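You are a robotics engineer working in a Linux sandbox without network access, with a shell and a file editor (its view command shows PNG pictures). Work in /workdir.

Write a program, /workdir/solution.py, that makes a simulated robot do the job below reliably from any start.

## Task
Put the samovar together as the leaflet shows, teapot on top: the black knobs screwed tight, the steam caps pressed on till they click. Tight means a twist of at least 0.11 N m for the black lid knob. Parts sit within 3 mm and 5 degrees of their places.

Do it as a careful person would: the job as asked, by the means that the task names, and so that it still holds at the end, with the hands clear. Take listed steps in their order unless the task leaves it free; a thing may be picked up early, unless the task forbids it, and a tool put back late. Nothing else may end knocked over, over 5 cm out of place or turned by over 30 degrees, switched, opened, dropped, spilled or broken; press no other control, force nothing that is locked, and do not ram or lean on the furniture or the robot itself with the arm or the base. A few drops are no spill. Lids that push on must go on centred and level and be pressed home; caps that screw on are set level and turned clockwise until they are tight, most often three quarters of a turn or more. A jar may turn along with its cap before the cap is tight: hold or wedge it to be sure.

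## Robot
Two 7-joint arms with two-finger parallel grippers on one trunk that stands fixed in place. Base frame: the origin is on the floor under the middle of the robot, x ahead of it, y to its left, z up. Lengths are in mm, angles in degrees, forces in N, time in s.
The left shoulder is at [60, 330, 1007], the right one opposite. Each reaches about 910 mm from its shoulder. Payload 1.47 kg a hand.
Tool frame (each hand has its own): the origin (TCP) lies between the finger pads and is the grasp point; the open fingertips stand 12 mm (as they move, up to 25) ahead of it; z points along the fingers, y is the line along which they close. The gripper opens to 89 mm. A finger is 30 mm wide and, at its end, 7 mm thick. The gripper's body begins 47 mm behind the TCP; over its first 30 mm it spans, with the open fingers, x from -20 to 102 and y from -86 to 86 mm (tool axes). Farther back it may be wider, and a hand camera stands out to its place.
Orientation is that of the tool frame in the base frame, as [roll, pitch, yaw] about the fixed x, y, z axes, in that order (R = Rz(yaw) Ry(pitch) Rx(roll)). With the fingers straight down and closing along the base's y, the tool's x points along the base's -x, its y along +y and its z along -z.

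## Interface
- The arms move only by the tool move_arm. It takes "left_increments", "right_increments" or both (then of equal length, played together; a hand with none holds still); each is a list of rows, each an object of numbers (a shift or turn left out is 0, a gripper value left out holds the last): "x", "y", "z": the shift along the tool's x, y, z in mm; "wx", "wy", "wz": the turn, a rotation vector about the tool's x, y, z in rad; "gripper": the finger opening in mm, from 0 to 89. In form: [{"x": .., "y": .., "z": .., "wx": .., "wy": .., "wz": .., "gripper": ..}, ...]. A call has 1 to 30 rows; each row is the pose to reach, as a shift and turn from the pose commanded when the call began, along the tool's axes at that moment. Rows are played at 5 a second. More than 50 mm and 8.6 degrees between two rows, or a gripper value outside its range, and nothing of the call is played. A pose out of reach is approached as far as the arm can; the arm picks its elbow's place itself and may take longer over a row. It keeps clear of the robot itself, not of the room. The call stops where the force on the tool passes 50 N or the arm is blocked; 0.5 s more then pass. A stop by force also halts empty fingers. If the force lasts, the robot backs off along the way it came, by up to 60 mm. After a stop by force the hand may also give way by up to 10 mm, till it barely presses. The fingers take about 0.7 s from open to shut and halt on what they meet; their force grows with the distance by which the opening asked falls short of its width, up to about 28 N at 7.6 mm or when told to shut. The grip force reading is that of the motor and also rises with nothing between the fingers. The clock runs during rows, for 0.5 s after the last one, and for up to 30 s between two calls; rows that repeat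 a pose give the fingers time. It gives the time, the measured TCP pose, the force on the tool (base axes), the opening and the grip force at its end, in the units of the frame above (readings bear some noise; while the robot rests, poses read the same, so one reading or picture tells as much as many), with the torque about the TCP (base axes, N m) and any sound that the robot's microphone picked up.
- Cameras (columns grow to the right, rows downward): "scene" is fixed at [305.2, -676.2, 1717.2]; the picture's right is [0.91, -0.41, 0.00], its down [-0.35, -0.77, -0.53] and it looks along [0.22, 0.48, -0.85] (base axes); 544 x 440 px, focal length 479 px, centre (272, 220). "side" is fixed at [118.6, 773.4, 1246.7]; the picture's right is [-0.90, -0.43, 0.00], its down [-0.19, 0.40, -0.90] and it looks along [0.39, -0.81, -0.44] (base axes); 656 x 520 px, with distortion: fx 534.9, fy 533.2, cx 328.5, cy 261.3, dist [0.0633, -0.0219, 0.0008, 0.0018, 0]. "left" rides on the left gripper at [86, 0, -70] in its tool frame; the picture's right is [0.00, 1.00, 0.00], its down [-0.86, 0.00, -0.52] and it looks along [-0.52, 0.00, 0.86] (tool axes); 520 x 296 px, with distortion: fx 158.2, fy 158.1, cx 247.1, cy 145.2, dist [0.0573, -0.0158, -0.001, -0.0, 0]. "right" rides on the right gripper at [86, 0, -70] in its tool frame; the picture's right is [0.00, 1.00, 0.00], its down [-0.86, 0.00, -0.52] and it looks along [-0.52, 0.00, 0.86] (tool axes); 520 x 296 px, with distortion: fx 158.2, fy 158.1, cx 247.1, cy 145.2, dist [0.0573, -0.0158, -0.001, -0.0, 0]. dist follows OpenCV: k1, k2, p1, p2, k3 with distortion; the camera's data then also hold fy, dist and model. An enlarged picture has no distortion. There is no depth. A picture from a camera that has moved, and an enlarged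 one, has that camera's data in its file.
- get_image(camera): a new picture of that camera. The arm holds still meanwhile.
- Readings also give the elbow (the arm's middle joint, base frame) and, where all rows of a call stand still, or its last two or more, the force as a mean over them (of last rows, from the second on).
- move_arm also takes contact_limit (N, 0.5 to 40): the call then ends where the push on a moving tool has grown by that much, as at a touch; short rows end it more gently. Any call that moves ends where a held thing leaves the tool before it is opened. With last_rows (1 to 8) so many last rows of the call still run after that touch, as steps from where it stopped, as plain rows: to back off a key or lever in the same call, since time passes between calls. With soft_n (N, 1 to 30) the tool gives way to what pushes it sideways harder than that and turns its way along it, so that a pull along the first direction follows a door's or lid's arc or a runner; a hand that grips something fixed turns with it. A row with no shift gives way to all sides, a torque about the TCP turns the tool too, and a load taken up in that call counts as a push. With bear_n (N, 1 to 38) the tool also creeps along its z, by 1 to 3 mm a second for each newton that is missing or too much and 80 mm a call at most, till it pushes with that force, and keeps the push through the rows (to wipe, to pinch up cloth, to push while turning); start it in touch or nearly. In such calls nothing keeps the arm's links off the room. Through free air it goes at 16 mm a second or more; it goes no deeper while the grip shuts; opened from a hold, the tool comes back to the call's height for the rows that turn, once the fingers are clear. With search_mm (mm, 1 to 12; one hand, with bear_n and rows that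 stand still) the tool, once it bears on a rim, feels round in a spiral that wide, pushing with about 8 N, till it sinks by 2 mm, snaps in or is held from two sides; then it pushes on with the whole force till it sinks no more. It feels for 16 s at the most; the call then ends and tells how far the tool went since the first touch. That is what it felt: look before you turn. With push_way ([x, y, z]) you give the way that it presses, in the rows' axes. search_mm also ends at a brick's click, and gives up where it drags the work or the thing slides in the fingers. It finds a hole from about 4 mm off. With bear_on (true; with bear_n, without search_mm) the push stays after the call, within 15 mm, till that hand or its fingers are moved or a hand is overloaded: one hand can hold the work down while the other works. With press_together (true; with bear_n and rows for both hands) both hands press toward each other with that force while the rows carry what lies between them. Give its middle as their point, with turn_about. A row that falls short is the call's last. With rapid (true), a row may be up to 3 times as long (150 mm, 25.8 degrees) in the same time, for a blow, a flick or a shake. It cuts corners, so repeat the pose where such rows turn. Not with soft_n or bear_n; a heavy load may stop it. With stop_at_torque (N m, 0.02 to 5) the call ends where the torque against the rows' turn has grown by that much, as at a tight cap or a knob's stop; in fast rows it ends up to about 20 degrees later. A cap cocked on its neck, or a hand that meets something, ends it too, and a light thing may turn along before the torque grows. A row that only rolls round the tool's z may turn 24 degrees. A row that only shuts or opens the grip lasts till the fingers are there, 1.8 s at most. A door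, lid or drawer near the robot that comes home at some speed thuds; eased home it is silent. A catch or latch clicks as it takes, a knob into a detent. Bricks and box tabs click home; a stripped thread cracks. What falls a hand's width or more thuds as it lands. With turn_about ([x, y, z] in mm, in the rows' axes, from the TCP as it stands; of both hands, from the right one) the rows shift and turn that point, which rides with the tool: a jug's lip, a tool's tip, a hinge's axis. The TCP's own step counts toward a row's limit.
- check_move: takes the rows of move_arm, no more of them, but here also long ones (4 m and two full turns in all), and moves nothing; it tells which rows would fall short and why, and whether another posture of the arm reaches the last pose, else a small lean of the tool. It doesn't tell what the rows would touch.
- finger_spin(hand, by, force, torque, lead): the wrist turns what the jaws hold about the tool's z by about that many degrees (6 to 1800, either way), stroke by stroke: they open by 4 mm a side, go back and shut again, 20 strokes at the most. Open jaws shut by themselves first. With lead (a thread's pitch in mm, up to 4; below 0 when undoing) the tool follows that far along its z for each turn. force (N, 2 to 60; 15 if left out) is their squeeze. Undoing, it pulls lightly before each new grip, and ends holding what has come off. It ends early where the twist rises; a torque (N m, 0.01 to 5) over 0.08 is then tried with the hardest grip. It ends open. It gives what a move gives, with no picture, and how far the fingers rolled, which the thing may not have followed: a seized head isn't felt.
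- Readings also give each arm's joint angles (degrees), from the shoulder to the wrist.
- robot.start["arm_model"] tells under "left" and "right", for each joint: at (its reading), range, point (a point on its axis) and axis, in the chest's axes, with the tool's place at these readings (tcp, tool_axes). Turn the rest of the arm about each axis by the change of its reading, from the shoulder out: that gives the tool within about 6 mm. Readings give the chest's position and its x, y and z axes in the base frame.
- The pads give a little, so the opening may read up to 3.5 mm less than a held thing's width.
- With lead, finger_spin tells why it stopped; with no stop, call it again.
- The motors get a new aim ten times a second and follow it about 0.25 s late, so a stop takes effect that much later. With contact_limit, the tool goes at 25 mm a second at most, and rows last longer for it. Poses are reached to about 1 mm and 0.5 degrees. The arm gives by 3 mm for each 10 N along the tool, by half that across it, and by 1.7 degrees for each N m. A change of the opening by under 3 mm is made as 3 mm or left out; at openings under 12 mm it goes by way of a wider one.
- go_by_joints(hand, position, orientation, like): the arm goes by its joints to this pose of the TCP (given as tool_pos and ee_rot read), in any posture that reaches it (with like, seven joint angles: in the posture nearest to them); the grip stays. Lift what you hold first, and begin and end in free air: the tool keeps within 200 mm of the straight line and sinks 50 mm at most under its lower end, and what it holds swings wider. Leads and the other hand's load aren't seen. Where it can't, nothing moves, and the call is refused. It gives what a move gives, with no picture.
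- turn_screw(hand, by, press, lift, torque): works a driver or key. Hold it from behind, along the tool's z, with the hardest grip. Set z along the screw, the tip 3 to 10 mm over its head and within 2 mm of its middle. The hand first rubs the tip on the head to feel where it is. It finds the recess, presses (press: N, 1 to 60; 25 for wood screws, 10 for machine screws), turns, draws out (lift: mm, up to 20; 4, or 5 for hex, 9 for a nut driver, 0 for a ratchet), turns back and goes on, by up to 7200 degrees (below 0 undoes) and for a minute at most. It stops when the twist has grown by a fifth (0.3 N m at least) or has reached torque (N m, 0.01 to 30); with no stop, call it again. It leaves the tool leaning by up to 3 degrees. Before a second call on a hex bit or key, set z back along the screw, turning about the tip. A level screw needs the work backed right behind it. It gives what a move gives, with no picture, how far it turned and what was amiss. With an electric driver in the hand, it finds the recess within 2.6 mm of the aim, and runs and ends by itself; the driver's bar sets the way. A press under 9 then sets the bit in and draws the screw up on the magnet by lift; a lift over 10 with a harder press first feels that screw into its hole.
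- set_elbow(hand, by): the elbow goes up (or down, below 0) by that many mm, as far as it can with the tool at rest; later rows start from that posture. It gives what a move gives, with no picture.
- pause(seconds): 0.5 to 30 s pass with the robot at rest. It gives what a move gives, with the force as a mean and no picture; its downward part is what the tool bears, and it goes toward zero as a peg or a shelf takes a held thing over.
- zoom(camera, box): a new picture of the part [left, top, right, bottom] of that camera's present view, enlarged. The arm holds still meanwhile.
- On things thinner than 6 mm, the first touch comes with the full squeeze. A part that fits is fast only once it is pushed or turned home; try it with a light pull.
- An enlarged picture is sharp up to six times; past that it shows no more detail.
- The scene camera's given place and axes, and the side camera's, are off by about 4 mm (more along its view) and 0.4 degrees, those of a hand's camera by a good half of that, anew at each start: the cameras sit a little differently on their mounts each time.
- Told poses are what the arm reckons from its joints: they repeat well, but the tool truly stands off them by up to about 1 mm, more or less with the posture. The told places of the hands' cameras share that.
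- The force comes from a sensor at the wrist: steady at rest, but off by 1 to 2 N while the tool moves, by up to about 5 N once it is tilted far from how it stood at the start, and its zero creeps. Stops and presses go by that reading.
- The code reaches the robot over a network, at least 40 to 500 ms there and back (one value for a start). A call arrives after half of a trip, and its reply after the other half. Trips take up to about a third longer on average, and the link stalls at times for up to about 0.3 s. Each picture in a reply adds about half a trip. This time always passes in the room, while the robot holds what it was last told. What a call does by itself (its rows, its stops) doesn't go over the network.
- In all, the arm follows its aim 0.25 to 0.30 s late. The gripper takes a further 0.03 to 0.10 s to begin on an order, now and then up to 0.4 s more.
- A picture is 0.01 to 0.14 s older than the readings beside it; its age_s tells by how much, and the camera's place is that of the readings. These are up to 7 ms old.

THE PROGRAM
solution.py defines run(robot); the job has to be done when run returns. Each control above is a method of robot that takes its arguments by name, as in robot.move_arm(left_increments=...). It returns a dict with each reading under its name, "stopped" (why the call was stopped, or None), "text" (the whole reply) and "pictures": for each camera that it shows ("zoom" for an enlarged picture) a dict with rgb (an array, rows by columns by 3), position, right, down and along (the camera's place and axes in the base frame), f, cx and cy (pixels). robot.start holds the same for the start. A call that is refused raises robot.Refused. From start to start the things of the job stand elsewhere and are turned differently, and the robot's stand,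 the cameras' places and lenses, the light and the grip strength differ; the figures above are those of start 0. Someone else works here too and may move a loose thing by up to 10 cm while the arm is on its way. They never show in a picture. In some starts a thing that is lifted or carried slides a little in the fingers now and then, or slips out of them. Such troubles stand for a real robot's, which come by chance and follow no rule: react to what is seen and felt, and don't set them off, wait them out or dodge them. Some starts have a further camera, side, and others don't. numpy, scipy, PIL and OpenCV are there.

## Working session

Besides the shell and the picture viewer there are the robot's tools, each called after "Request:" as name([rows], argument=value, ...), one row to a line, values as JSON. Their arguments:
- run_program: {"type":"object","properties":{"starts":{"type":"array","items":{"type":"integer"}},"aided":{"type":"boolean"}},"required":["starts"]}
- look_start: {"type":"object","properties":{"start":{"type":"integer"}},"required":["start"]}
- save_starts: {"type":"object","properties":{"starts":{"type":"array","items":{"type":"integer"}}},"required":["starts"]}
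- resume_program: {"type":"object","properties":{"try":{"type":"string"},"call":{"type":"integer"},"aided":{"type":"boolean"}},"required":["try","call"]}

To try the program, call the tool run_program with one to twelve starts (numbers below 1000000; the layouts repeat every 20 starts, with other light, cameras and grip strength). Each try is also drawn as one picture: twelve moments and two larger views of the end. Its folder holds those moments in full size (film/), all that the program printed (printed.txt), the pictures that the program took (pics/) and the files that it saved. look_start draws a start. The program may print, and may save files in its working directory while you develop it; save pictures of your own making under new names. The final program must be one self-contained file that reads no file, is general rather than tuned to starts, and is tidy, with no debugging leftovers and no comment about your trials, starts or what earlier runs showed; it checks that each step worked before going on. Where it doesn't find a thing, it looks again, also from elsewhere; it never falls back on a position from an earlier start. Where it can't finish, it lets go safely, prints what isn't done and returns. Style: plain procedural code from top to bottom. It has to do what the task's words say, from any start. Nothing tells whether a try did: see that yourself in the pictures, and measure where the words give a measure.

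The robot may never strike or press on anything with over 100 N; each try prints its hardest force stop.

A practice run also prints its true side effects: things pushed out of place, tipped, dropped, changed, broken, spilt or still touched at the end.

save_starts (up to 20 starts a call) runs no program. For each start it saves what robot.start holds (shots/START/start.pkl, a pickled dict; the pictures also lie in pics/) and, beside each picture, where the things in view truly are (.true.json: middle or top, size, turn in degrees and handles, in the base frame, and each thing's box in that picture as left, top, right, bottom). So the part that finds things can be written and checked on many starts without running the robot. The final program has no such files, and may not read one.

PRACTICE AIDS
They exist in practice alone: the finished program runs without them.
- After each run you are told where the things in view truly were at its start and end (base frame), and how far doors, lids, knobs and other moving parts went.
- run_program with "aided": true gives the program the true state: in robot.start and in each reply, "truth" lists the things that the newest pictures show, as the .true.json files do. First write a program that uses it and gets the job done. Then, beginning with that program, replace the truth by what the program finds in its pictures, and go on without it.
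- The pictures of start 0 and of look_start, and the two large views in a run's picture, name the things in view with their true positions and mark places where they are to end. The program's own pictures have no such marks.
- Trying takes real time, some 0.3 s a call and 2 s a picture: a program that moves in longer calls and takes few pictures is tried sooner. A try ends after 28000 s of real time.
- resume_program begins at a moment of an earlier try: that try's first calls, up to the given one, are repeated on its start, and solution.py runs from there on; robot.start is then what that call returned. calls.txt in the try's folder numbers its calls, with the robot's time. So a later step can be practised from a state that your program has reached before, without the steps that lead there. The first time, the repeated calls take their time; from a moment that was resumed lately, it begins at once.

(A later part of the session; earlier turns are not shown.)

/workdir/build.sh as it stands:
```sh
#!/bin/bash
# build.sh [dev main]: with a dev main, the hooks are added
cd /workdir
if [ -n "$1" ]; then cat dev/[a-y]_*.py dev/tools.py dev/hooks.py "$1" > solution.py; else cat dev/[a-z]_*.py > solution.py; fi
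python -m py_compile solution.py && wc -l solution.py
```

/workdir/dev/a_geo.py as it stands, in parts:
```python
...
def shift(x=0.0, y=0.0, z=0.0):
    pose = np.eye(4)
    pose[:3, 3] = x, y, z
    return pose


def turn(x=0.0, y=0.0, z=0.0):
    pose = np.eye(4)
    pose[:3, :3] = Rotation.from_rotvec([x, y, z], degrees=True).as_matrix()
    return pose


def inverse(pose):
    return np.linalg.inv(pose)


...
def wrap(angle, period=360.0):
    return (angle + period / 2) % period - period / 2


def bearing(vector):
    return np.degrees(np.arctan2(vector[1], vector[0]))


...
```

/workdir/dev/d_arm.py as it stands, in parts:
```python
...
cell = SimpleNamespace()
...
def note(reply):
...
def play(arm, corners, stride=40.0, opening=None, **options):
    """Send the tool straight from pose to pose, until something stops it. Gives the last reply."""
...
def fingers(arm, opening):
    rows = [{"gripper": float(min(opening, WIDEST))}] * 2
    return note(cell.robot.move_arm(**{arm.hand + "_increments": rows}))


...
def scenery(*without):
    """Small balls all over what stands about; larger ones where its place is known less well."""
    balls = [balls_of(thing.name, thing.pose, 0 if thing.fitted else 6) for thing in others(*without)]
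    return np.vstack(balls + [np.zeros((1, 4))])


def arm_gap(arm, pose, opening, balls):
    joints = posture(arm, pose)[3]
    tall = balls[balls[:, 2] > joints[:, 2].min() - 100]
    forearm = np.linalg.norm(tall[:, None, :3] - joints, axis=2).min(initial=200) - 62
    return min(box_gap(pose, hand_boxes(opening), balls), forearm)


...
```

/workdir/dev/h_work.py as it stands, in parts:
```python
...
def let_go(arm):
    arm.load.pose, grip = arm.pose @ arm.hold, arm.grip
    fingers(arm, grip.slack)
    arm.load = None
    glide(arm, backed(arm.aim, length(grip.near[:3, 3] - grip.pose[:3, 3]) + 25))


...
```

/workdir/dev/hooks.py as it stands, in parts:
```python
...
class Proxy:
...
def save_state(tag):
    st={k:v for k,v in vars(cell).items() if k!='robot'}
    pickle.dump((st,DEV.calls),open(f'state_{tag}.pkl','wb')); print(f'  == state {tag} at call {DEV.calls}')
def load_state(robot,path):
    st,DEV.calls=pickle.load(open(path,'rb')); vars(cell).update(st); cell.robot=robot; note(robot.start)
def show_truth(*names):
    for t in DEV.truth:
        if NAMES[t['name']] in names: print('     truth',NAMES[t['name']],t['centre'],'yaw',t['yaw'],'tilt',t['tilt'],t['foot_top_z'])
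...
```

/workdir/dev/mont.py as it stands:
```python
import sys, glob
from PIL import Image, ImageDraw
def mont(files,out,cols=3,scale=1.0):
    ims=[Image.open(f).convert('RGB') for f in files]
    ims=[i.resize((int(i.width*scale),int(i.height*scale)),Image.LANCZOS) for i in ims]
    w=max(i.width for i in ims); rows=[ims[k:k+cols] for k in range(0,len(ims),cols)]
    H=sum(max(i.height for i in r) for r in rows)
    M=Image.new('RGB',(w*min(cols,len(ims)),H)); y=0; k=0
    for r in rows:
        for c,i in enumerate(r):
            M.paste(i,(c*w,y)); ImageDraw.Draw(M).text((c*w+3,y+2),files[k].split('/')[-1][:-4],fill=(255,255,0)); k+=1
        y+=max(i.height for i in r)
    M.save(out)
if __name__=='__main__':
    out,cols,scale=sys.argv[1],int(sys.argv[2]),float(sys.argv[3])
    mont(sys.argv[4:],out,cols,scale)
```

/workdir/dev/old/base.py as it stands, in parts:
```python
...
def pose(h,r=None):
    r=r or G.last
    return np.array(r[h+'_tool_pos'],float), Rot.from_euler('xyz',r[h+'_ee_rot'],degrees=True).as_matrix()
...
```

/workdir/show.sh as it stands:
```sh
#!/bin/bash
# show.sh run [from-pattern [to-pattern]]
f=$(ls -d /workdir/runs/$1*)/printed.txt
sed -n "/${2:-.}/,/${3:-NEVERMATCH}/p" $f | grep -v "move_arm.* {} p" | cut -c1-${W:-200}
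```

```bash
cd /workdir && W=190 ./show.sh 012 | head -110; python dev/mont.py pics/m.png 4 0.9 runs/012_start4/fit0{06,07,08,09,10,11,12,13,28,29,30,31,33,34,35,36}.jpg
```

```text
['pan', 'plug', 'tube', 'basket', 'lid', 'crown', 'teapot', 'strainer', 'teapot lid', 'knob', 'knob', 'cap', 'cap', 'boiler', 'leaflet', 'ring']
  fit_mount 6 views share 0.83 [-1.8  -0.57 -2.22 -0.14 -0.06 -0.31] [544.8 90.5 740.0 | az 0.0 lean 0.0]
calibrated right [ 1.63 -1.8  -1.61  0.21 -0.14 -0.23] [544.8 90.5 740.0 | az 0.0 lean 0.0]
  fit_mount 7 views share 0.77 [-1.27  0.95  4.09  0.06  0.1   0.09] [545.1 90.0 740.3 | az 0.1 lean 0.0]
calibrated left [-2.93 -1.27  3.01 -0.13  0.06  0.03] [545.1 90.0 740.3 | az 0.1 lean 0.0]
  == state cal at call 35
STEP plug right [317.0 35.0 799.6 | az 140.0 lean 0.0] [437.2 89.8 875.8 | az -179.9 lean 0.0]
  fit1 #40 locate plug share 0.88 d[ 0.27  0.52  0.05  0.    0.   -0.22] -> [317.3 35.5 740.1 | az 49.8 lean 0.0]
    #42 t101 move_arm right n2 {'contact_limit': 3} p[317.2, 35.6, 799.5] F[0.0, 0.3, 0.2] T[-0.04, 0.0, 0.0] o51.9 g0.1  
     truth plug [317.0, 35.0, 769.0] yaw 50.0 tilt 0 [740.0, 798.0]
  fit2 #45 check_hold plug share 0.85 d[ 0.13 -0.34 -0.64  0.04  0.32  0.42] -> [317.0 34.6 769.1 | az 50.2 lean 0.3]
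  fit3 #47 check_hold plug share 0.78 d[-0.28 -0.07  0.35 -0.06  0.23  0.39] -> [437.2 89.4 855.0 | az 90.3 lean 0.2]
  fit4 #48 sight plug share 0.74 d[-1.    0.41 -0.05  0.    0.    0.  ] -> [436.2 90.2 839.2 | az 0.0 lean 0.0]
     truth plug [437.0, 89.0, 885.0] yaw 89.0 tilt 0 [856.0, 914.0]
  == state 0b at call 49
    #50 t111 move_arm right n5 {'contact_limit': 4} p[436.2, 90.2, 875.6] F[0.3, 0.3, 0.0] T[0.01, -0.01, -0.01] o35.7 g21.9 stopped in row 5 (right hand): touch 
  short -0.6361885580556645 [436.7 90.4 815.6 | az 90.3 lean 0.2] goal [436.2 90.2 816.2 | az 90.1 lean 0.0]
  fit5 #51 check_hold plug share 0.82 d[-0.2  -0.11 -0.2  -0.21  0.45  0.57] -> [436.5 90.3 815.4 | az 90.9 lean 0.6]
     truth plug [437.0, 90.0, 845.0] yaw 89.0 tilt 0 [816.0, 874.0]
  == state 0c at call 51
     truth plug [437.0, 90.0, 845.0] yaw 89.0 tilt 0 [816.0, 874.0]
     truth boiler [508.0, 90.0, 827.0] yaw -90.0 tilt 0 [740.0, 915.0]
  fit6 #54 run plug share 0.78 d[-0.73  0.07  0.45 -0.08  0.26 -1.17] -> [435.8 90.3 815.8 | az 89.7 lean 0.8]
  in boiler frame [-109.3 0.6 75.6 | az 89.6 lean 0.8]
  == state 0 at call 54
STEP pan right [547.0 -107.3 769.0 | az -62.0 lean 12.0] [545.4 -74.2 769.2 | az -89.9 lean 12.0]
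  fit7 #58 locate pan share 0.13 d[-7.25 13.95  0.08  0.    0.   -0.07] -> [541.7 -97.0 740.1 | az -62.1 lean 0.0]
  refound [509.0 -40.0 740.0 | az -62.0 lean 0.0]
STEP pan right [539.4 -97.2 767.8 | az 118.0 lean 62.0] [545.3 -9.2 780.7 | az 90.1 lean 62.0]
  fit8 #62 locate pan share 0.84 d[ 0.04 -0.09  0.02  0.    0.    0.45] -> [509.0 -40.1 740.0 | az -61.6 lean 0.0]
    #64 t136 move_arm right n2 {'contact_limit': 3} p[539.3, -97.0, 767.6] F[0.9, 0.3, -1.1] T[0.1, 0.12, 0.11] o32.5 g0.0  
     truth pan [509.0, -40.0, 749.0] yaw -62.0 tilt 0 [740.0, 759.0]
  fit9 #67 check_hold pan share 0.85 d[ 0.41 -0.06  0.13 -0.37 -0.25 -0.21] -> [509.5 -40.0 770.3 | az -61.8 lean 0.4]
  fit10 #69 check_hold pan share 0.85 d[-0.09 -0.09  0.24 -0.    0.22 -0.09] -> [545.1 -44.0 752.9 | az -89.9 lean 0.2]
  fit11 #70 sight pan share 0.82 d[-0.24 -0.04  0.89  0.    0.    0.  ] -> [545.0 37.0 763.1 | az 0.0 lean 0.0]
     truth pan [545.0, -44.0, 762.0] yaw -90.0 tilt 0 [752.0, 772.0]
  == state 1b at call 71
    #72 t148 move_arm right n12 {'contact_limit': 4} p[545.6, -9.0, 780.6] F[0.5, -0.3, -1.2] T[0.06, 0.04, 0.05] o16.8 g22.0 stopped in row 12 (right hand): touch 
  short 0.1808763961251853 [545.5 55.4 753.6 | az -89.9 lean 0.1] goal [544.9 55.6 753.7 | az -89.9 lean 0.0]
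  fit12 #73 check_hold pan share 0.66 d[ 0.02  0.17 -0.74 -0.03 -0.03  0.  ] -> [545.5 55.6 752.9 | az -89.9 lean 0.1]
     truth pan [546.0, 55.0, 763.0] yaw -90.0 tilt 1 [753.0, 773.0]
  == state 1c at call 73
     truth pan [546.0, 55.0, 762.0] yaw -90.0 tilt 0 [753.0, 772.0]
     truth boiler [508.0, 90.0, 827.0] yaw -90.0 tilt 0 [740.0, 915.0]
  fit13 #76 run pan share 0.77 d[ 0.27  0.21 -0.62 -0.63  0.13 -0.1 ] -> [545.7 55.8 752.3 | az -90.0 lean 0.7]
  in boiler frame [0.6 -34.2 12.0 | az -90.1 lean 0.7]
  == state 1 at call 76
STEP tube left [604.0 305.0 877.7 | az -66.0 lean 0.0] [545.1 90.0 947.9 | az 0.1 lean 0.0]
  fit14 #81 locate tube share 0.75 d[ 0.27  0.28 -0.18  0.    0.    0.  ] -> [604.3 305.3 739.8 | az -66.0 lean 0.0]
    #83 t171 move_arm left n2 {'contact_limit': 3} p[604.1, 305.2, 877.4] F[-0.1, -0.5, -0.5] T[0.07, 0.0, 0.0] o60.0 g0.0  
     truth tube [604.0, 305.0, 812.0] yaw -66.0 tilt 0 [740.0, 885.0]
  fit15 #86 check_hold tube share 0.76 d[ 0.07  0.06 -0.96  0.04 -0.11 -0.  ] -> [604.1 305.2 768.9 | az -66.0 lean 0.0]
  fit16 #88 check_hold tube share 0.83 d[-0.43 -0.18 -0.1  -0.07  0.06  0.  ] -> [543.9 89.5 930.3 | az 0.1 lean 0.1]
  fit17 #89 sight tube share 0.77 d[-0.18 -0.3  -0.32  0.    0.    0.  ] -> [544.9 89.7 879.9 | az 0.0 lean 0.0]
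     truth tube [545.0, 90.0, 1004.0] yaw 0.0 tilt 0 [931.0, 1077.0]
  == state 2b at call 90
    #91 t187 move_arm left n15 {'contact_limit': 4} p[546.2, 89.9, 947.8] F[-0.1, 0.1, -2.0] T[-0.01, 0.0, -0.01] o44.1 g22.2 stopped in row 15 (left hand): touch 
  short -0.8816294483576712 [545.7 89.8 809.1 | az 0.1 lean 0.1] goal [544.9 89.7 809.9 | az 0.1 lean 0.0]
  fit18 #92 check_hold tube share 0.85 d[ 0.07  0.13  0.01  0.05  0.04 -0.  ] -> [545.8 89.9 809.1 | az 0.1 lean 0.1]
     truth tube [546.0, 90.0, 883.0] yaw 0.0 tilt 0 [810.0, 955.0]
  == state 2c at call 92
     truth tube [546.0, 90.0, 882.0] yaw 0.0 tilt 0 [810.0, 955.0]
     truth boiler [508.0, 90.0, 827.0] yaw -90.0 tilt 0 [740.0, 915.0]
  fit19 #95 run tube share 0.85 d[ 0.67 -0.03 -0.24 -0.09 -0.49 -0.  ] -> [546.4 89.9 808.8 | az 0.1 lean 0.4]
  in boiler frame [1.3 -0.1 68.6 | az -0.0 lean 0.4]
  == state 2 at call 95
STEP basket left [601.1 225.2 869.2 | az 16.0 lean 8.0] [542.8 89.9 983.2 | az 0.1 lean 8.0]
  fit20 #97 locate basket share 0.90 d[ 0.76 -0.4  -0.41  0.    0.    0.  ] -> [604.8 225.6 739.6 | az 16.0 lean 0.0]
    #99 t198 move_arm left n2 {'contact_limit': 3} p[602.3, 224.5, 868.6] F[0.0, 0.1, 0.2] T[-0.03, 0.02, -0.01] o58.3 g0.1  
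     truth basket [604.0, 226.0, 796.0] yaw 1.0 tilt 0 [740.0, 852.0]
  fit21 #102 check_hold basket share 0.90 d[-0.21  0.45 -0.28  0.26  0.2  -0.27] -> [603.7 226.1 769.1 | az 15.6 lean 0.4]
  fit22 #105 check_hold basket share 0.81 d[ 0.2   0.07  0.15  0.05 -0.15 -0.04] -> [545.7 90.8 969.0 | az 0.4 lean 0.2]
  fit23 #106 sight basket share 0.83 d[-0.01  0.36 -0.26  0.    0.    0.  ] -> [545.8 90.3 953.8 | az 0.0 lean 0.0]
     truth basket [545.0, 91.0, 1025.0] yaw -14.0 tilt 0 [969.0, 1081.0]
  == state 3b at call 107
    #108 t214 move_arm left n14 {'contact_limit': 4} p[543.8, 90.3, 984.1] F[0.1, 0.2, 0.5] T[-0.03, 0.02, -0.02] o41.5 g21.9 stopped in row 14 (left hand): touch 
  short 0.9472784485268448 [546.4 89.6 854.8 | az 0.3 lean 0.2] goal [545.8 90.3 853.8 | az 0.1 lean 0.0]
  fit24 #109 check_hold basket share 0.78 d[-1.2   0.35 -0.2   0.18  0.56 -0.17] -> [545.2 89.9 854.6 | az 0.1 lean 0.5]
     truth basket [546.0, 90.0, 911.0] yaw -14.0 tilt 0 [855.0, 967.0]
  == state 3c at call 109
     truth basket [546.0, 90.0, 911.0] yaw -14.0 tilt 0 [855.0, 967.0]
     truth boiler [508.0, 90.0, 827.0] yaw -90.0 tilt 0 [740.0, 915.0]
  fit25 #112 run basket share 0.82 d[ 0.7   0.48  0.02  0.05 -0.2  -0.  ] -> [545.9 90.4 854.6 | az 0.1 lean 0.3]
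  in boiler frame [0.8 0.4 114.3 | az 0.0 lean 0.3]
  == state 3 at call 112
STEP lid left [395.0 288.0 776.6 | az 3.0 lean 0.0] [545.1 90.0 944.8 | az 0.1 lean 0.0]
  fit26 #114 locate lid share 0.91 d[-0.01 -0.3  -0.66  0.    0.    0.28] -> [395.0 287.7 739.3 | az 3.3 lean 0.0]
    #116 t231 move_arm left n2 {'contact_limit': 3} p[395.8, 288.2, 776.3] F[0.1, -0.1, -0.3] T[0.01, 0.03, 0.0] o67.9 g0.2  
     truth lid [395.0, 288.0, 755.0] yaw 93.0 tilt 0 [740.0, 770.0]
  fit27 #119 check_hold lid share 0.87 d[-0.01 -0.1   0.   -0.05  0.23  0.02] -> [394.0 288.0 768.8 | az 3.3 lean 0.3]
  fit28 #121 check_hold lid share 0.86 d[0.01 0.02 0.01 0.09 0.1  0.02] -> [544.9 90.3 982.7 | az 0.0 lean 0.1]
  fit29 #122 sight lid share 0.69 d[ 0.26  0.05 -0.01  0.    0.    0.  ] -> [545.4 90.1 955.2 | az 0.0 lean 0.0]
     truth lid [545.0, 90.0, 998.0] yaw 90.0 tilt 0 [983.0, 1013.0]
  == state 4b at call 123
    #124 t244 move_arm left n9 {'contact_limit': 4} p[546.0, 90.4, 944.8] F[0.7, -0.3, -2.2] T[0.01, 0.04, -0.01] o53.1 g21.7 stopped in row 9 (left hand): touch 
  short -0.2911732745134259 [545.5 90.3 907.9 | az 0.0 lean 0.1] goal [545.4 90.1 908.2 | az 0.1 lean 0.0]
  fit30 #125 check_hold lid share 0.83 d[ 0.03  0.   -0.17  0.03  0.03 -0.06] -> [545.5 90.3 907.8 | az -0.0 lean 0.1]
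     truth lid [545.0, 90.0, 923.0] yaw 90.0 tilt 0 [908.0, 938.0]
  == state 4c at call 125
     truth lid [545.0, 90.0, 923.0] yaw 90.0 tilt 0 [908.0, 938.0]
     truth boiler [508.0, 90.0, 827.0] yaw -90.0 tilt 0 [740.0, 915.0]
  fit31 #128 run lid share 0.87 d[ 0.09 -0.03 -0.27  0.01 -0.17 -0.08] -> [545.6 90.2 907.5 | az -0.1 lean 0.1]
  in boiler frame [0.5 0.2 167.3 | az -0.2 lean 0.1]
  == state 4 at call 128
STEP knob left [573.0 405.0 774.4 | az 10.0 lean 0.0] [545.4 138.3 952.7 | az 90.1 lean 0.0]
  fit32 #131 locate knob share 0.88 d[-0.01 -0.39 -0.21  0.    0.    0.  ] -> [573.0 404.6 739.8 | az 10.0 lean 0.0]
    #133 t259 move_arm left n2 {'contact_limit': 3} p[572.7, 405.0, 774.1] F[0.1, -0.2, -0.2] T[0.03, 0.02, -0.01] o38.9 g0.0  
     truth knob [573.0, 405.0, 753.0] yaw 10.0 tilt 0 [740.0, 767.0]
     truth knob [297.0, -82.0, 753.0] yaw -18.0 tilt 0 [740.0, 767.0]
  fit33 #136 check_hold knob share 0.80 d[-0.4  -0.17 -0.46  0.05  0.17 -0.  ] -> [572.7 404.9 769.2 | az 10.0 lean 0.2]
```

View /workdir/pics/m.png

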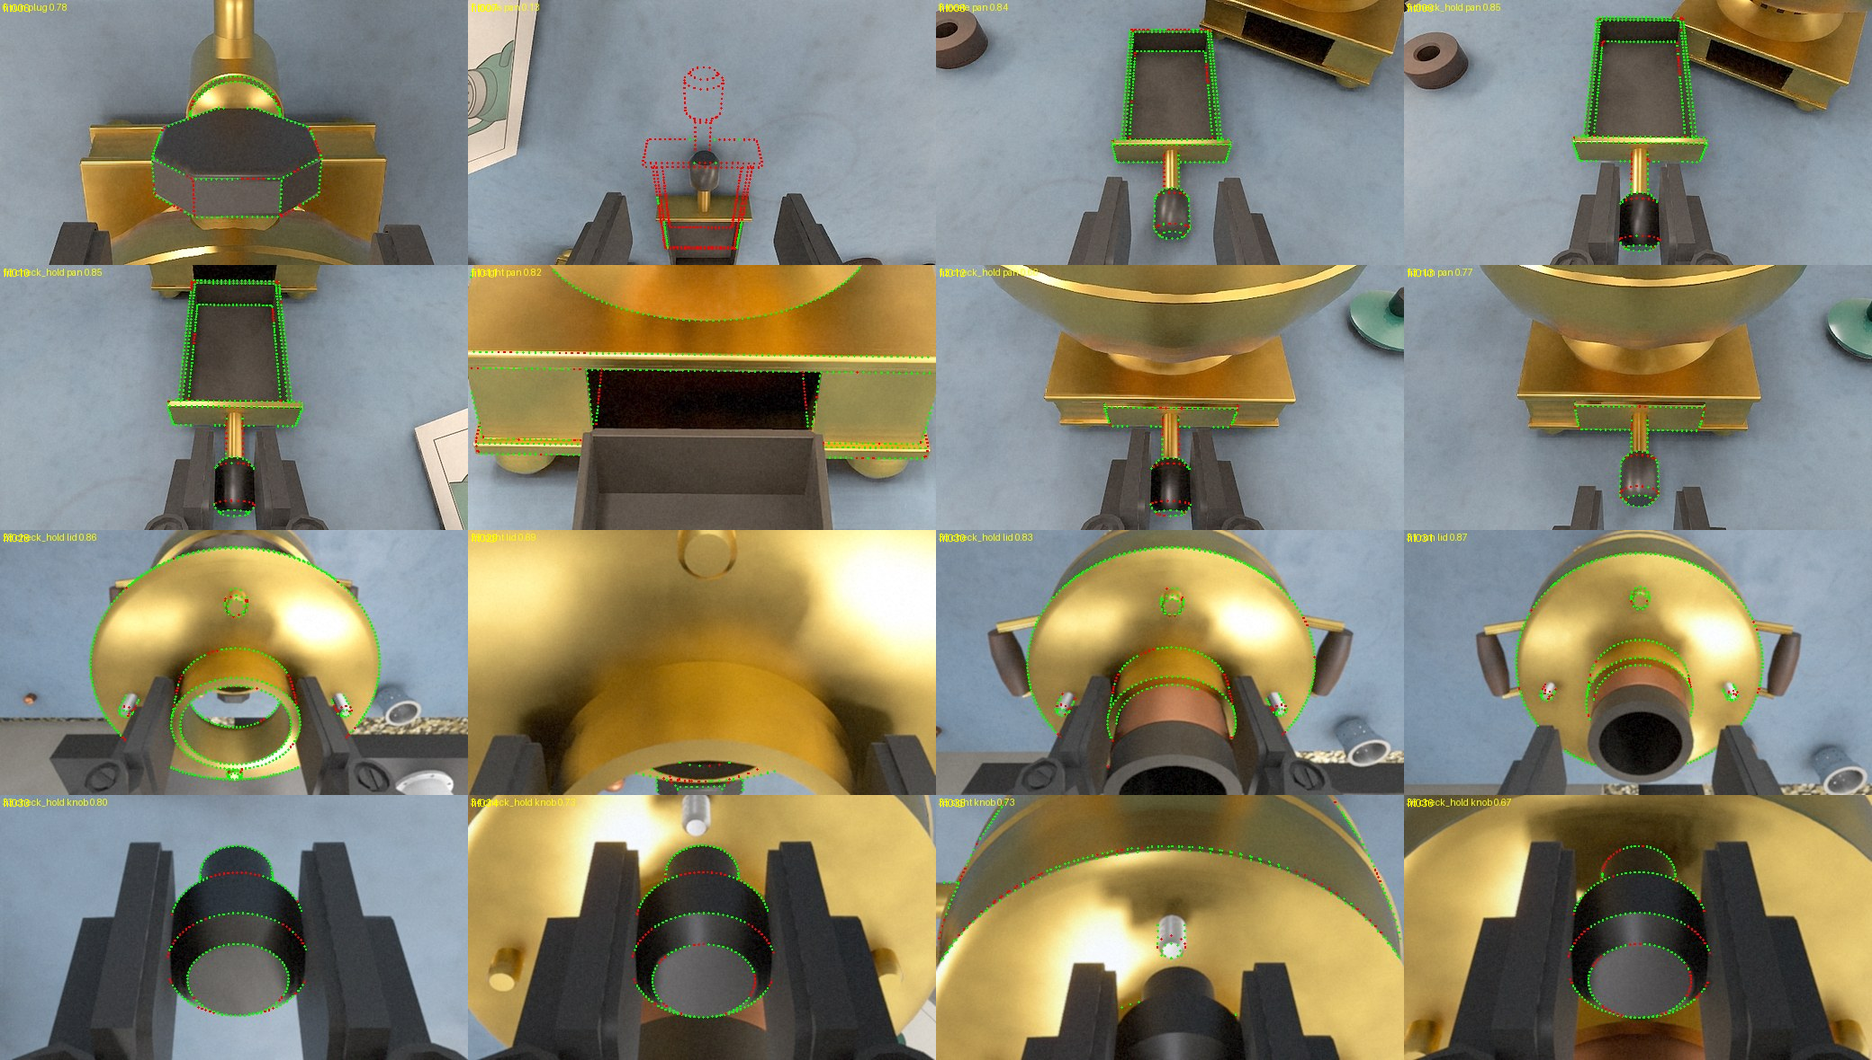

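```bash
cd /workdir && cat > test/m4.py <<'E'
import traceback
def run(robot):
    robot=Proxy(robot); load_state(robot,'/workdir/runs/012_start4/state_5c.pkl'); arm=cell.working; goal,pose=cell.dev
    try:
        knob=arm.load; balls=scenery(knob)
        axis=shift(*(arm.pose@arm.hold)[:3,3]); base=arm.pose
        about=lambda a,p: axis@turn(z=a)@inverse(axis)@p
        for a in range(-60,61,6): print(a,'%.1f %.1f'%(arm_gap(arm,about(a,base),23,balls),arm_gap(arm,about(a,base),29,balls)),end=' | ')
        print()
        ang=0
        for k in range(24):
            z0=arm.pose[2,3]
            r=play(arm,[about(-24-ang,arm.pose)],bear_n=4,stop_at_torque=0.15)
            r=note(robot.pause(seconds=0.5)); ang=wrap(bearing(arm.pose[:3,0])-bearing(base[:3,0]))
            print('stroke',k,'ang %.1f dz %.2f'%(ang,arm.pose[2,3]-z0),'z %.2f'%arm.pose[2,3],arm.force,arm.torque)
            if k==0: print(r['text'])
            if k%4==0 or ang>-20: robot.get_image(camera=arm.hand); show_truth('knob','lid')
            if ang>-20: break
            fingers(arm,29); play(arm,[about(24-ang,arm.pose)]*2); ang=24; fingers(arm,0)
    except Exception: traceback.print_exc(file=sys.stdout)
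E
./build.sh test/m4.py
```

```text
1233 solution.py
```

Request:
resume_program(try="012_start4", call=142, aided=true)

```text
start 4: the program ran to its end; ended at 306 s after 24 calls; force stops 0; side effects: sv lid is still touched; sv knob0 is still touched; picture: runs/013_start4/film.png
truly, at the start (base frame, mm): ash pan middle [549.0, -111.0, 749.0], turned -62.0 degrees; samovar tap plug middle [317.0, 35.0, 769.0], turned 50.0 degrees; copper fire tube middle [604.0, 305.0, 812.0], turned -66.0 degrees; charcoal basket middle [604.0, 226.0, 796.0], turned 1.0 degrees; brass samovar lid middle [395.0, 288.0, 755.0], turned 93.0 degrees; brass teapot crown middle [486.0, 505.0, 765.0], turned -2.0 degrees; green teapot middle [502.0, -341.0, 771.0], turned -153.0 degrees; tea strainer middle [328.0, -179.0, 762.0], turned 160.0 degrees; green teapot lid middle [689.0, 116.0, 755.0], turned -114.0 degrees; black lid knob middle [573.0, 405.0, 753.0], turned 10.0 degrees; black lid knob middle [297.0, -82.0, 753.0], turned -18.0 degrees; copper steam cap middle [327.0, 434.0, 748.0], turned 135.0 degrees; copper steam cap middle [341.0, 145.0, 748.0], turned 19.0 degrees; brass samovar boiler middle [508.0, 90.0, 827.0], turned -90.0 degrees
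truly, at the end (base frame, mm): ash pan middle [546.0, 55.0, 762.0], turned -90.0 degrees; samovar tap plug middle [437.0, 90.0, 845.0], turned 89.0 degrees; copper fire tube middle [546.0, 90.0, 882.0], turned 0.0 degrees; charcoal basket middle [545.0, 90.0, 911.0], turned -15.0 degrees; brass samovar lid middle [546.0, 90.0, 923.0], turned 89.0 degrees; brass teapot crown middle [486.0, 505.0, 765.0], turned -2.0 degrees; green teapot middle [502.0, -341.0, 771.0], turned -153.0 degrees; tea strainer middle [328.0, -179.0, 762.0], turned 160.0 degrees; green teapot lid middle [689.0, 116.0, 755.0], turned -114.0 degrees; black lid knob middle [547.0, 138.0, 935.0], turned -120.0 degrees; black lid knob middle [297.0, -82.0, 753.0], turned -18.0 degrees; copper steam cap middle [327.0, 434.0, 748.0], turned 135.0 degrees; copper steam cap middle [341.0, 145.0, 748.0], turned 19.0 degrees; brass samovar boiler middle [508.0, 90.0, 827.0], turned -90.0 degrees
, 138.3, 956.2] F[0.19, -0.17, -0.09] T[0.03, 0.02, -0.01] o28.4 g0.1  
    #148 t278 move_arm left n2 {} p[545.5, 137.7, 953.8] F[0.23, -0.02, -0.17] T[0.02, 0.02, -0.01] o22.9 g21.4  
    #149 t280 move_arm left n7 {'bear_n': 4, 'stop_at_torque': 0.15} p[545.6, 137.6, 953.6] F[0.8, -0.6, 5.1] T[0.04, 0.13, 0.01] o22.9 g21.4  
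    #150 t281 pause left n0 {'seconds': 0.5} p[545.6, 137.6, 953.6] F[0.84, -0.53, 5.2] T[0.06, 0.12, 0.01] o22.9 g22.1  
stroke 1 ang -23.9 dz -0.20 z 953.60 [ 0.84 -0.53  5.2 ] [0.06 0.12 0.01]
    #151 t282 move_arm left n2 {} p[545.6, 137.7, 953.6] F[0.11, -0.02, -0.18] T[0.03, 0.01, -0.01] o29.3 g0.0  
    #153 t286 move_arm left n2 {} p[545.9, 138.5, 951.1] F[-0.19, -0.24, -0.09] T[0.02, 0.0, -0.01] o22.9 g21.6  
    #154 t288 move_arm left n7 {'bear_n': 4, 'stop_at_torque': 0.15} p[546.5, 138.5, 951.1] F[-1.2, 0.3, 3.5] T[0.01, 0.1, 0.01] o22.9 g22.1  
    #155 t289 pause left n0 {'seconds': 0.5} p[546.5, 138.5, 951.1] F[-1.37, 0.16, 3.56] T[0.04, 0.1, 0.01] o22.9 g21.7  
stroke 2 ang -23.9 dz 0.00 z 951.10 [-1.37  0.16  3.56] [0.04 0.1  0.01]
    #156 t290 move_arm left n2 {} p[546.6, 138.2, 948.6] F[-0.27, 0.06, 0.83] T[0.01, 0.01, -0.01] o29.3 g0.2  
    #158 t294 move_arm left n2 {} p[546.1, 138.6, 946.4] F[-0.16, 0.03, -0.26] T[0.02, 0.03, -0.02] o22.3 g21.6  
    #159 t296 move_arm left n7 {'bear_n': 4, 'stop_at_torque': 0.15} p[546.9, 138.3, 946.1] F[-1.4, 0.3, 3.7] T[0.01, 0.07, 0.01] o22.3 g21.7  
    #160 t297 pause left n0 {'seconds': 0.5} p[546.9, 138.3, 946.1] F[-1.22, 0.4, 3.81] T[0.0, 0.08, 0.01] o22.3 g21.8  
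stroke 3 ang -24.2 dz -0.30 z 946.10 [-1.22  0.4   3.81] [0.   0.08 0.01]
    #161 t298 move_arm left n2 {} p[546.9, 138.3, 946.1] F[0.18, 0.09, -0.05] T[-0.04, 0.0, -0.01] o29.3 g0.1  
    #163 t302 move_arm left n2 {} p[546.0, 138.7, 944.7] F[-0.02, -0.11, 2.07] T[-0.02, 0.02, 0.0] o22.3 g20.9  
    #164 t305 move_arm left n7 {'bear_n': 4, 'stop_at_torque': 0.15} p[546.8, 138.6, 944.4] F[-0.6, 0.0, 0.7] T[0.06, 0.02, -0.01] o22.3 g21.2 stopped in row 7 (left hand): the torque grew by the amount asked 
    #165 t306 pause left n0 {'seconds': 0.5} p[547.0, 138.6, 944.4] F[-0.57, 0.12, 0.21] T[0.04, 0.06, -0.03] o22.3 g21.5  
stroke 4 ang -18.3 dz -0.30 z 944.40 [-0.57  0.12  0.21] [ 0.04  0.06 -0.03]
     truth lid [546.0, 90.0, 923.0] yaw 89.0 tilt 0 [908.0, 938.0]
     truth knob [547.0, 138.0, 935.0] yaw -120.0 tilt 0 [921.0, 948.0]
     truth knob [297.0, -82.0, 753.0] yaw -18.0 tilt 0 [740.0, 767.0]
```

```bash
cd /workdir && head -40 runs/013_start4/printed.txt | cut -c1-900; tail -30 runs/013_start4/calls.txt | cut -c1-200
```

```text
-60 0.0 -2.7 | -54 -1.1 -1.4 | -48 0.0 -1.8 | -42 -0.1 -1.1 | -36 0.1 0.1 | -30 1.8 0.9 | -24 3.0 2.9 | -18 4.7 4.8 | -12 6.0 6.5 | -6 7.7 8.1 | 0 8.5 9.7 | 6 7.0 7.6 | 12 5.7 5.7 | 18 4.1 4.1 | 24 2.3 2.3 | 30 1.0 0.3 | 36 -0.3 -0.3 | 42 -0.1 -2.3 | 48 -0.9 -1.4 | 54 -0.6 -2.8 | 60 -0.1 -2.4 | 
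    #143 t272 move_arm left n4 {'bear_n': 4, 'stop_at_torque': 0.15} p[545.4, 138.1, 956.0] F[-1.5, -0.4, 5.9] T[-0.01, 0.1, 0.01] o22.9 g22.1  
    #144 t273 pause left n0 {'seconds': 0.5} p[545.4, 138.1, 956.0] F[-1.63, -0.28, 5.74] T[0.04, 0.07, 0.01] o22.9 g21.8  
stroke 0 ang -24.2 dz -0.10 z 956.00 [-1.63 -0.28  5.74] [0.04 0.07 0.01]
time_s: 272.6
left_tool_pos: [545.4, 138.1, 956.0]
left_ee_rot: [179.9, -0.4, 65.9]
left_contact_force: [-1.8, -0.3, 5.8]
left_mean force: [-1.63, -0.28, 5.74]
left_torque: [0.04, 0.07, 0.01]
left_opening: 22.9
left_grip_force: 21.8
left_joint angles: [87.6, 36.9, -82.1, 103.9, 37.8, 73.9, 61.4]
left_elbow: [119.9, 150.9, 1237.1]
right_tool_pos: [250.4, -520.5, 1100.3]
right_ee_rot: [180.0, 0.2, -129.9]
right_contact_force: [0.0, 0.2, 0.0]
right_mean force: [0.05, 0.24, 0.0]
right_torque: [-0.02, 0.0, 0.01]
right_opening: 22.9
right_grip_force: 0.0
right_joint angles: [-74.5, -43.1, 18.0, 128.9, 12.4, 92.8, 69.3]
right_elbow: [32.1, -168.2, 1255.1]
chest position: [-0.2, -0.1, 1006.8]
chest axes: [[1.0, 0.0, 0.0002], [0.0, 1.0, 0.0], [-0.0002, 0.0, 1.0]]
     truth lid [545.0, 90.0, 923.0] yaw 90.0 tilt 0 [908.0, 938.0]
     truth knob [546.0, 138.0, 936.0] yaw 66.0 tilt 0 [922.0, 949.0]
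     truth knob [297.0, -82.0, 753.0] yaw -18.0 tilt 0 [740.0, 767.0]
    #146 t274 move_arm left n2 {} p[545.4, 138.3, 956.2] F[0.19, -0.17, -0.09] T[0.03, 0.02, -0.01] o28.4 g0.1  
    #148 t278 move_arm left n2 {} p[545.5, 137.7, 953.8] F[0.23, -0.02, -0.17] T[0.02, 0.02, -0.01] o22.9 g21.4  
    #149 t280 move_arm left n7 {'bear_n': 4, 'stop_at_torque': 0.15} p[545.6, 137.6, 953.6] F[0.8, -0.6, 5.1] T[0.04, 0.13, 0.01] o22.9 g21.4  
    #150 t281 pause left n0 {'seconds': 0.5} p[545.6, 137.6, 953.6] F[0.84, -0.53, 5.2] T[0.06, 0.12, 0.01] o22.9 g22.1  
stroke 1 ang -23.9 dz -0.20 z 953.60 [ 0.84 -0.53  5.2 ] [0.06 0.12 0.01]
    #151 t282 move_arm left n2 {} p[545.6, 137.7, 953.6] F[0.11, -0.02, -0.18] T[0.03, 0.01, -0.01] o29.3 g0.0  
    #153 t286 move_arm left n2 {} p[545.9, 138.5, 951.1] F[-0.19, -0.24, -0.09] T[0.02, 0.0, -0.01] o22.9 g21.6  
    #154 t288 move_arm left n7 {'bear_n': 4, 'stop_at_torque': 0.15} p[546.5, 138.5, 951.1] F[-1.2, 0.3, 3.5] T[0.01, 0.1, 0.01] o22.9 g22.1  
    #155 t289 pause left n0 {'seconds': 0.5} p[546.5, 138.5, 951.1] F[-1.37, 0.16, 3.56] T[0.04, 0.1, 0.01] o22.9 g21.7  
stroke 2 ang -23.9 dz 0.00 z 951.10 [-1.37  0.16  3.56] [0.04 0.1  0.01]
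    #156 t290 move_arm left n2 {} p[546.6, 138.2, 948.6] F[-0.27, 0.06, 0.83] T[0.01, 0.01, -0.01] o29.3 g0.2  
    #158 t294 move_arm left n2 {} p[546.1, 138.6, 946.4] F[-0.16, 0.03, -0.26] T[0.02, 0.03, -0.02] o22.3 g21.6  
137 265.4 s move_arm
138 265.5 s zoom
139 265.8 s zoom
140 267.9 s move_arm
141 269.4 s move_arm
142 269.5 s zoom
143 271.5 s move_arm
144 272.6 s pause
145 272.6 s get_image
146 274.3 s move_arm
147 276.5 s move_arm
148 277.7 s move_arm
149 279.7 s move_arm
150 280.8 s pause
151 282.4 s move_arm
152 284.6 s move_arm
153 285.8 s move_arm
154 287.8 s move_arm
155 288.9 s pause
156 290.1 s move_arm
157 292.3 s move_arm
158 293.5 s move_arm
159 295.5 s move_arm
160 296.6 s pause
161 298.4 s move_arm
162 300.6 s move_arm
163 302.0 s move_arm
164 304.9 s move_arm
165 306.0 s pause
166 306.1 s get_image
```

```bash
cd /workdir && cat > test/m4.py <<'E'
import traceback
def run(robot):
    robot=Proxy(robot); load_state(robot,'/workdir/runs/012_start4/state_5c.pkl'); arm=cell.working; goal,pose=cell.dev
    try:
        knob=arm.load; balls=scenery(knob)
        axis=shift(*(arm.pose@arm.hold)[:3,3]); base=arm.pose
        about=lambda a,dz: shift(z=dz)@axis@turn(z=a)@inverse(axis)@base
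        ang=0; dz=0; tot=0; done=False
        for k in range(34):
            z0=arm.pose[2,3]
            r=play(arm,[about(a,dz-.4) for a in np.arange(ang-4,-24.1,-4)],stop_at_torque=0.06)
            a2=wrap(bearing(arm.pose[:3,0])-bearing(base[:3,0])); tot+=ang-a2; dz-=.15
            print('stroke',k,'tot %.0f ang %.1f dz %.2f'%(tot,a2,arm.pose[2,3]-z0),'z %.2f'%arm.pose[2,3],arm.force,arm.torque)
            if k%4==0 or r['stopped']: robot.get_image(camera=arm.hand); show_truth('knob')
            if r['stopped']:
                print(r['text'][:1500] if not done else ''); save_state(f'k{k}'); done=True
                while a2>-26 and abs(arm.torque[2])<.24:
                    a2-=2; play(arm,[about(a2,dz)]*2); tot+=2; print('   fine',tot,wrap(bearing(arm.pose[:3,0])-bearing(base[:3,0])),arm.force,arm.torque)
                robot.get_image(camera=arm.hand); show_truth('knob')
                if abs(arm.torque[2])>=.24: break
            fingers(arm,29); play(arm,[about(24,dz)]*2); ang=24; fingers(arm,0)
        let_go(arm); robot.get_image(camera=arm.hand); show_truth('knob','lid')
    except Exception: traceback.print_exc(file=sys.stdout)
E
./build.sh test/m4.py
```

```text
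1236 solution.py
```

Request:
resume_program(try="012_start4", call=142, aided=true)

```text
start 4: the program ran to its end; ended at 480 s after 123 calls; force stops 0; side effects: none; picture: runs/014_start4/film.png
truly, at the start (base frame, mm): ash pan middle [549.0, -111.0, 749.0], turned -62.0 degrees; samovar tap plug middle [317.0, 35.0, 769.0], turned 50.0 degrees; copper fire tube middle [604.0, 305.0, 812.0], turned -66.0 degrees; charcoal basket middle [604.0, 226.0, 796.0], turned 1.0 degrees; brass samovar lid middle [395.0, 288.0, 755.0], turned 93.0 degrees; brass teapot crown middle [486.0, 505.0, 765.0], turned -2.0 degrees; green teapot middle [502.0, -341.0, 771.0], turned -153.0 degrees; tea strainer middle [328.0, -179.0, 762.0], turned 160.0 degrees; green teapot lid middle [689.0, 116.0, 755.0], turned -114.0 degrees; black lid knob middle [573.0, 405.0, 753.0], turned 10.0 degrees; black lid knob middle [297.0, -82.0, 753.0], turned -18.0 degrees; copper steam cap middle [327.0, 434.0, 748.0], turned 135.0 degrees; copper steam cap middle [341.0, 145.0, 748.0], turned 19.0 degrees; brass samovar boiler middle [508.0, 90.0, 827.0], turned -90.0 degrees
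truly, at the end (base frame, mm): ash pan middle [546.0, 55.0, 762.0], turned -90.0 degrees; samovar tap plug middle [437.0, 90.0, 845.0], turned 89.0 degrees; copper fire tube middle [545.0, 90.0, 883.0], turned 0.0 degrees; charcoal basket middle [545.0, 91.0, 911.0], turned -14.0 degrees; brass samovar lid middle [544.0, 90.0, 923.0], turned 87.0 degrees; brass teapot crown middle [486.0, 505.0, 765.0], turned -2.0 degrees; green teapot middle [502.0, -341.0, 771.0], turned -153.0 degrees; tea strainer middle [328.0, -179.0, 762.0], turned 160.0 degrees; green teapot lid middle [689.0, 116.0, 755.0], turned -114.0 degrees; black lid knob middle [547.0, 138.0, 933.0], turned 87.0 degrees; black lid knob middle [297.0, -82.0, 753.0], turned -18.0 degrees; copper steam cap middle [327.0, 434.0, 748.0], turned 135.0 degrees; copper steam cap middle [341.0, 145.0, 748.0], turned 19.0 degrees; brass samovar boiler middle [508.0, 90.0, 827.0], turned -90.0 degrees
13.0 [ 0.6 -0.4  0.1] [0.03 0.02 0.07]
   fine 1071.3999999999999 -14.899999999999977 [3.7 0.  0. ] [0.02 0.   0.1 ]
   fine 1073.3999999999999 -17.19999999999999 [ 3.4 -0.3  0. ] [ 0.02 -0.11  0.11]
   fine 1075.3999999999999 -18.80000000000001 [ 4.2  0.  -0.2] [ 0.03 -0.04  0.13]
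   fine 1077.3999999999999 -21.30000000000001 [4.1 0.4 0.1] [-0.07 -0.09  0.14]
   fine 1079.3999999999999 -23.399999999999977 [ 4.1 -0.1 -0.1] [ 0.04 -0.06  0.16]
   fine 1081.3999999999999 -25.5 [ 4.1 -0.1 -0.1] [ 0.02 -0.02  0.18]
   fine 1083.3999999999999 -27.19999999999999 [3.9 0.  0.4] [0.03 0.05 0.19]
     truth knob [546.0, 138.0, 933.0] yaw 93.0 tilt 0 [919.0, 946.0]
     truth knob [297.0, -82.0, 753.0] yaw -18.0 tilt 0 [740.0, 767.0]
    #248 t464 move_arm left n2 {} p[544.6, 137.6, 952.8] F[0.86, -0.02, -0.12] T[-0.01, 0.03, -0.01] o29.3 g0.1  
    #250 t467 move_arm left n2 {} p[545.0, 137.5, 953.1] F[0.85, 0.51, 0.08] T[-0.01, 0.02, 0.02] o22.9 g22.6  
    #251 t468 move_arm left n12 {'stop_at_torque': 0.06} p[545.0, 136.9, 952.7] F[-0.3, 0.0, 0.5] T[-0.04, -0.03, -0.03] o22.9 g22.6 stopped in row 2 (left hand): the torque grew by the amount asked 
stroke 23 tot 1084 ang 23.1 dz -0.40 z 952.70 [-0.3  0.   0.5] [-0.04 -0.03 -0.03]
     truth knob [545.0, 137.0, 933.0] yaw 95.0 tilt 0 [919.0, 946.0]
     truth knob [297.0, -82.0, 753.0] yaw -18.0 tilt 0 [740.0, 767.0]

  == state k23 at call 252
   fine 1086.2999999999997 21.600000000000023 [ 0.  -1.1 -0.1] [ 0.    0.01 -0.01]
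   fine 1088.2999999999997 19.5 [ 2.  -1.5  0. ] [0.   0.   0.14]
   fine 1090.2999999999997 17.400000000000006 [ 4.1  0.1 -0.2] [-0.04 -0.02  0.17]
   fine 1092.2999999999997 15.199999999999989 [ 4.1 -0.5 -0.1] [ 0.03 -0.07  0.18]
   fine 1094.2999999999997 13.100000000000023 [5.2 0.5 0.2] [0.01 0.   0.18]
   fine 1096.2999999999997 11.600000000000023 [ 5.3  1.  -0.2] [ 0.02 -0.06  0.18]
   fine 1098.2999999999997 9.400000000000006 [6.  1.9 0. ] [ 0.02 -0.1   0.19]
   fine 1100.2999999999997 7.400000000000006 [5.5 2.  0.1] [ 0.05 -0.04  0.25]
     truth knob [547.0, 138.0, 933.0] yaw 87.0 tilt 0 [919.0, 946.0]
     truth knob [297.0, -82.0, 753.0] yaw -18.0 tilt 0 [740.0, 767.0]
    #262 t478 move_arm left n2 {} p[547.0, 139.0, 952.7] F[0.31, -0.02, -0.25] T[-0.02, 0.0, -0.01] o30.4 g0.0  
     truth lid [544.0, 90.0, 923.0] yaw 87.0 tilt 0 [908.0, 938.0]
     truth knob [547.0, 138.0, 933.0] yaw 87.0 tilt 0 [919.0, 946.0]
     truth knob [297.0, -82.0, 753.0] yaw -18.0 tilt 0 [740.0, 767.0]
```

```bash
cd /workdir; grep -v "^    #.* {} p\|297.0, -82\|^left_\|^right_\|^chest" runs/014_start4/printed.txt | grep -v "stop_at_torque.*g2[0-9.]*  $" | cut -c1-250
```

```text
stroke 0 tot 24 ang -24.2 dz -0.30 z 956.00 [-0.1  0.2  0. ] [-0.01 -0.03  0.  ]
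     truth knob [545.0, 138.0, 936.0] yaw 66.0 tilt 0 [922.0, 949.0]
stroke 1 tot 72 ang -23.7 dz 0.20 z 956.10 [ 0.  -0.6 -0.1] [ 0.04 -0.02  0.01]
stroke 2 tot 120 ang -23.8 dz -0.20 z 955.70 [-0.2  0.3  0.4] [-0.03  0.    0.  ]
stroke 3 tot 168 ang -24.0 dz -0.10 z 955.60 [0.3 0.3 0. ] [-0.01  0.03  0.  ]
stroke 4 tot 216 ang -24.4 dz -0.20 z 955.60 [ 0.  -0.5  3. ] [0.03 0.07 0.01]
     truth knob [546.0, 138.0, 935.0] yaw -125.0 tilt 0 [921.0, 949.0]
stroke 5 tot 264 ang -23.9 dz -0.10 z 955.20 [ 0.4 -0.3  0. ] [-0.01  0.02  0.  ]
stroke 6 tot 312 ang -24.0 dz -0.30 z 954.60 [ 0.  -0.9 -0.2] [0.07 0.01 0.  ]
stroke 7 tot 360 ang -24.0 dz -0.20 z 955.30 [-0.1 -0.4  2.8] [0.02 0.05 0.01]
stroke 8 tot 408 ang -24.1 dz -0.10 z 954.40 [ 0.6  0.1 -0.1] [-0.04  0.05 -0.01]
     truth knob [547.0, 138.0, 934.0] yaw 44.0 tilt 0 [921.0, 948.0]
stroke 9 tot 456 ang -24.0 dz -0.20 z 955.00 [ 0.6 -0.3 -0.2] [-0.01  0.05  0.  ]
stroke 10 tot 504 ang -23.9 dz -0.20 z 954.90 [ 0.  -0.9  3.2] [0.04 0.1  0.  ]
stroke 11 tot 552 ang -23.9 dz -0.10 z 954.40 [ 0.  -0.3 -0.1] [0.04 0.01 0.  ]
stroke 12 tot 600 ang -24.0 dz -0.10 z 954.10 [ 0.7 -0.7  0. ] [ 0.07  0.08 -0.01]
     truth knob [546.0, 138.0, 934.0] yaw -146.0 tilt 0 [920.0, 947.0]
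stroke 13 tot 648 ang -24.0 dz -0.10 z 954.40 [0.7 0.3 0.4] [ 0.03 -0.02  0.01]
stroke 14 tot 696 ang -24.3 dz -0.10 z 954.10 [ 0.4 -0.2  0.1] [ 0.01  0.04 -0.01]
stroke 15 tot 744 ang -23.7 dz -0.10 z 953.30 [0.4 0.  0.1] [-0.01  0.04  0.  ]
stroke 16 tot 792 ang -24.2 dz -0.10 z 953.60 [0.4 0.1 0.4] [-0.01  0.05  0.  ]
     truth knob [546.0, 139.0, 933.0] yaw 22.0 tilt 0 [920.0, 947.0]
stroke 17 tot 840 ang -24.2 dz -0.10 z 954.00 [-0.4 -0.4  3. ] [0.02 0.07 0.01]
stroke 18 tot 888 ang -24.0 dz -0.30 z 953.50 [ 0.8 -0.1 -0.2] [ 0.    0.06 -0.01]
stroke 19 tot 936 ang -24.1 dz -0.10 z 953.10 [ 0.4 -0.1 -0.4] [0.   0.02 0.01]
stroke 20 tot 984 ang -24.0 dz 0.10 z 953.50 [ 0.4 -0.1  3.3] [0.   0.03 0.01]
     truth knob [546.0, 138.0, 933.0] yaw -170.0 tilt 0 [919.0, 946.0]
stroke 21 tot 1032 ang -23.7 dz -0.20 z 952.30 [0.1 0.2 0.2] [-0.01 -0.02 -0.01]
    #237 t454 move_arm left n12 {'stop_at_torque': 0.06} p[546.3, 138.3, 952.9] F[-0.1, -0.1, 0.5] T[0.02, 0.02, -0.07] o22.9 g22.0 stopped in row 10 (left hand): the torque grew by the amount asked 
stroke 22 tot 1067 ang -11.3 dz -0.10 z 952.90 [-0.1 -0.1  0.5] [ 0.02  0.02 -0.07]
     truth knob [546.0, 138.0, 933.0] yaw 108.0 tilt 0 [919.0, 946.0]
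time_s: 454.3
left joints allow a turn about the tool's z of: [270.0, -110.0]
stopped in row 10 (left hand): the torque grew by the amount asked; the commanded pose is now the measured one
  == state k22 at call 238
   fine 1069.3999999999999 -13.0 [ 0.6 -0.4  0.1] [0.03 0.02 0.07]
   fine 1071.3999999999999 -14.899999999999977 [3.7 0.  0. ] [0.02 0.   0.1 ]
   fine 1073.3999999999999 -17.19999999999999 [ 3.4 -0.3  0. ] [ 0.02 -0.11  0.11]
   fine 1075.3999999999999 -18.80000000000001 [ 4.2  0.  -0.2] [ 0.03 -0.04  0.13]
   fine 1077.3999999999999 -21.30000000000001 [4.1 0.4 0.1] [-0.07 -0.09  0.14]
   fine 1079.3999999999999 -23.399999999999977 [ 4.1 -0.1 -0.1] [ 0.04 -0.06  0.16]
   fine 1081.3999999999999 -25.5 [ 4.1 -0.1 -0.1] [ 0.02 -0.02  0.18]
   fine 1083.3999999999999 -27.19999999999999 [3.9 0.  0.4] [0.03 0.05 0.19]
     truth knob [546.0, 138.0, 933.0] yaw 93.0 tilt 0 [919.0, 946.0]
    #251 t468 move_arm left n12 {'stop_at_torque': 0.06} p[545.0, 136.9, 952.7] F[-0.3, 0.0, 0.5] T[-0.04, -0.03, -0.03] o22.9 g22.6 stopped in row 2 (left hand): the torque grew by the amount asked 
stroke 23 tot 1084 ang 23.1 dz -0.40 z 952.70 [-0.3  0.   0.5] [-0.04 -0.03 -0.03]
     truth knob [545.0, 137.0, 933.0] yaw 95.0 tilt 0 [919.0, 946.0]

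  == state k23 at call 252
   fine 1086.2999999999997 21.600000000000023 [ 0.  -1.1 -0.1] [ 0.    0.01 -0.01]
   fine 1088.2999999999997 19.5 [ 2.  -1.5  0. ] [0.   0.   0.14]
   fine 1090.2999999999997 17.400000000000006 [ 4.1  0.1 -0.2] [-0.04 -0.02  0.17]
   fine 1092.2999999999997 15.199999999999989 [ 4.1 -0.5 -0.1] [ 0.03 -0.07  0.18]
   fine 1094.2999999999997 13.100000000000023 [5.2 0.5 0.2] [0.01 0.   0.18]
   fine 1096.2999999999997 11.600000000000023 [ 5.3  1.  -0.2] [ 0.02 -0.06  0.18]
   fine 1098.2999999999997 9.400000000000006 [6.  1.9 0. ] [ 0.02 -0.1   0.19]
   fine 1100.2999999999997 7.400000000000006 [5.5 2.  0.1] [ 0.05 -0.04  0.25]
     truth knob [547.0, 138.0, 933.0] yaw 87.0 tilt 0 [919.0, 946.0]
     truth lid [544.0, 90.0, 923.0] yaw 87.0 tilt 0 [908.0, 938.0]
     truth knob [547.0, 138.0, 933.0] yaw 87.0 tilt 0 [919.0, 946.0]
```

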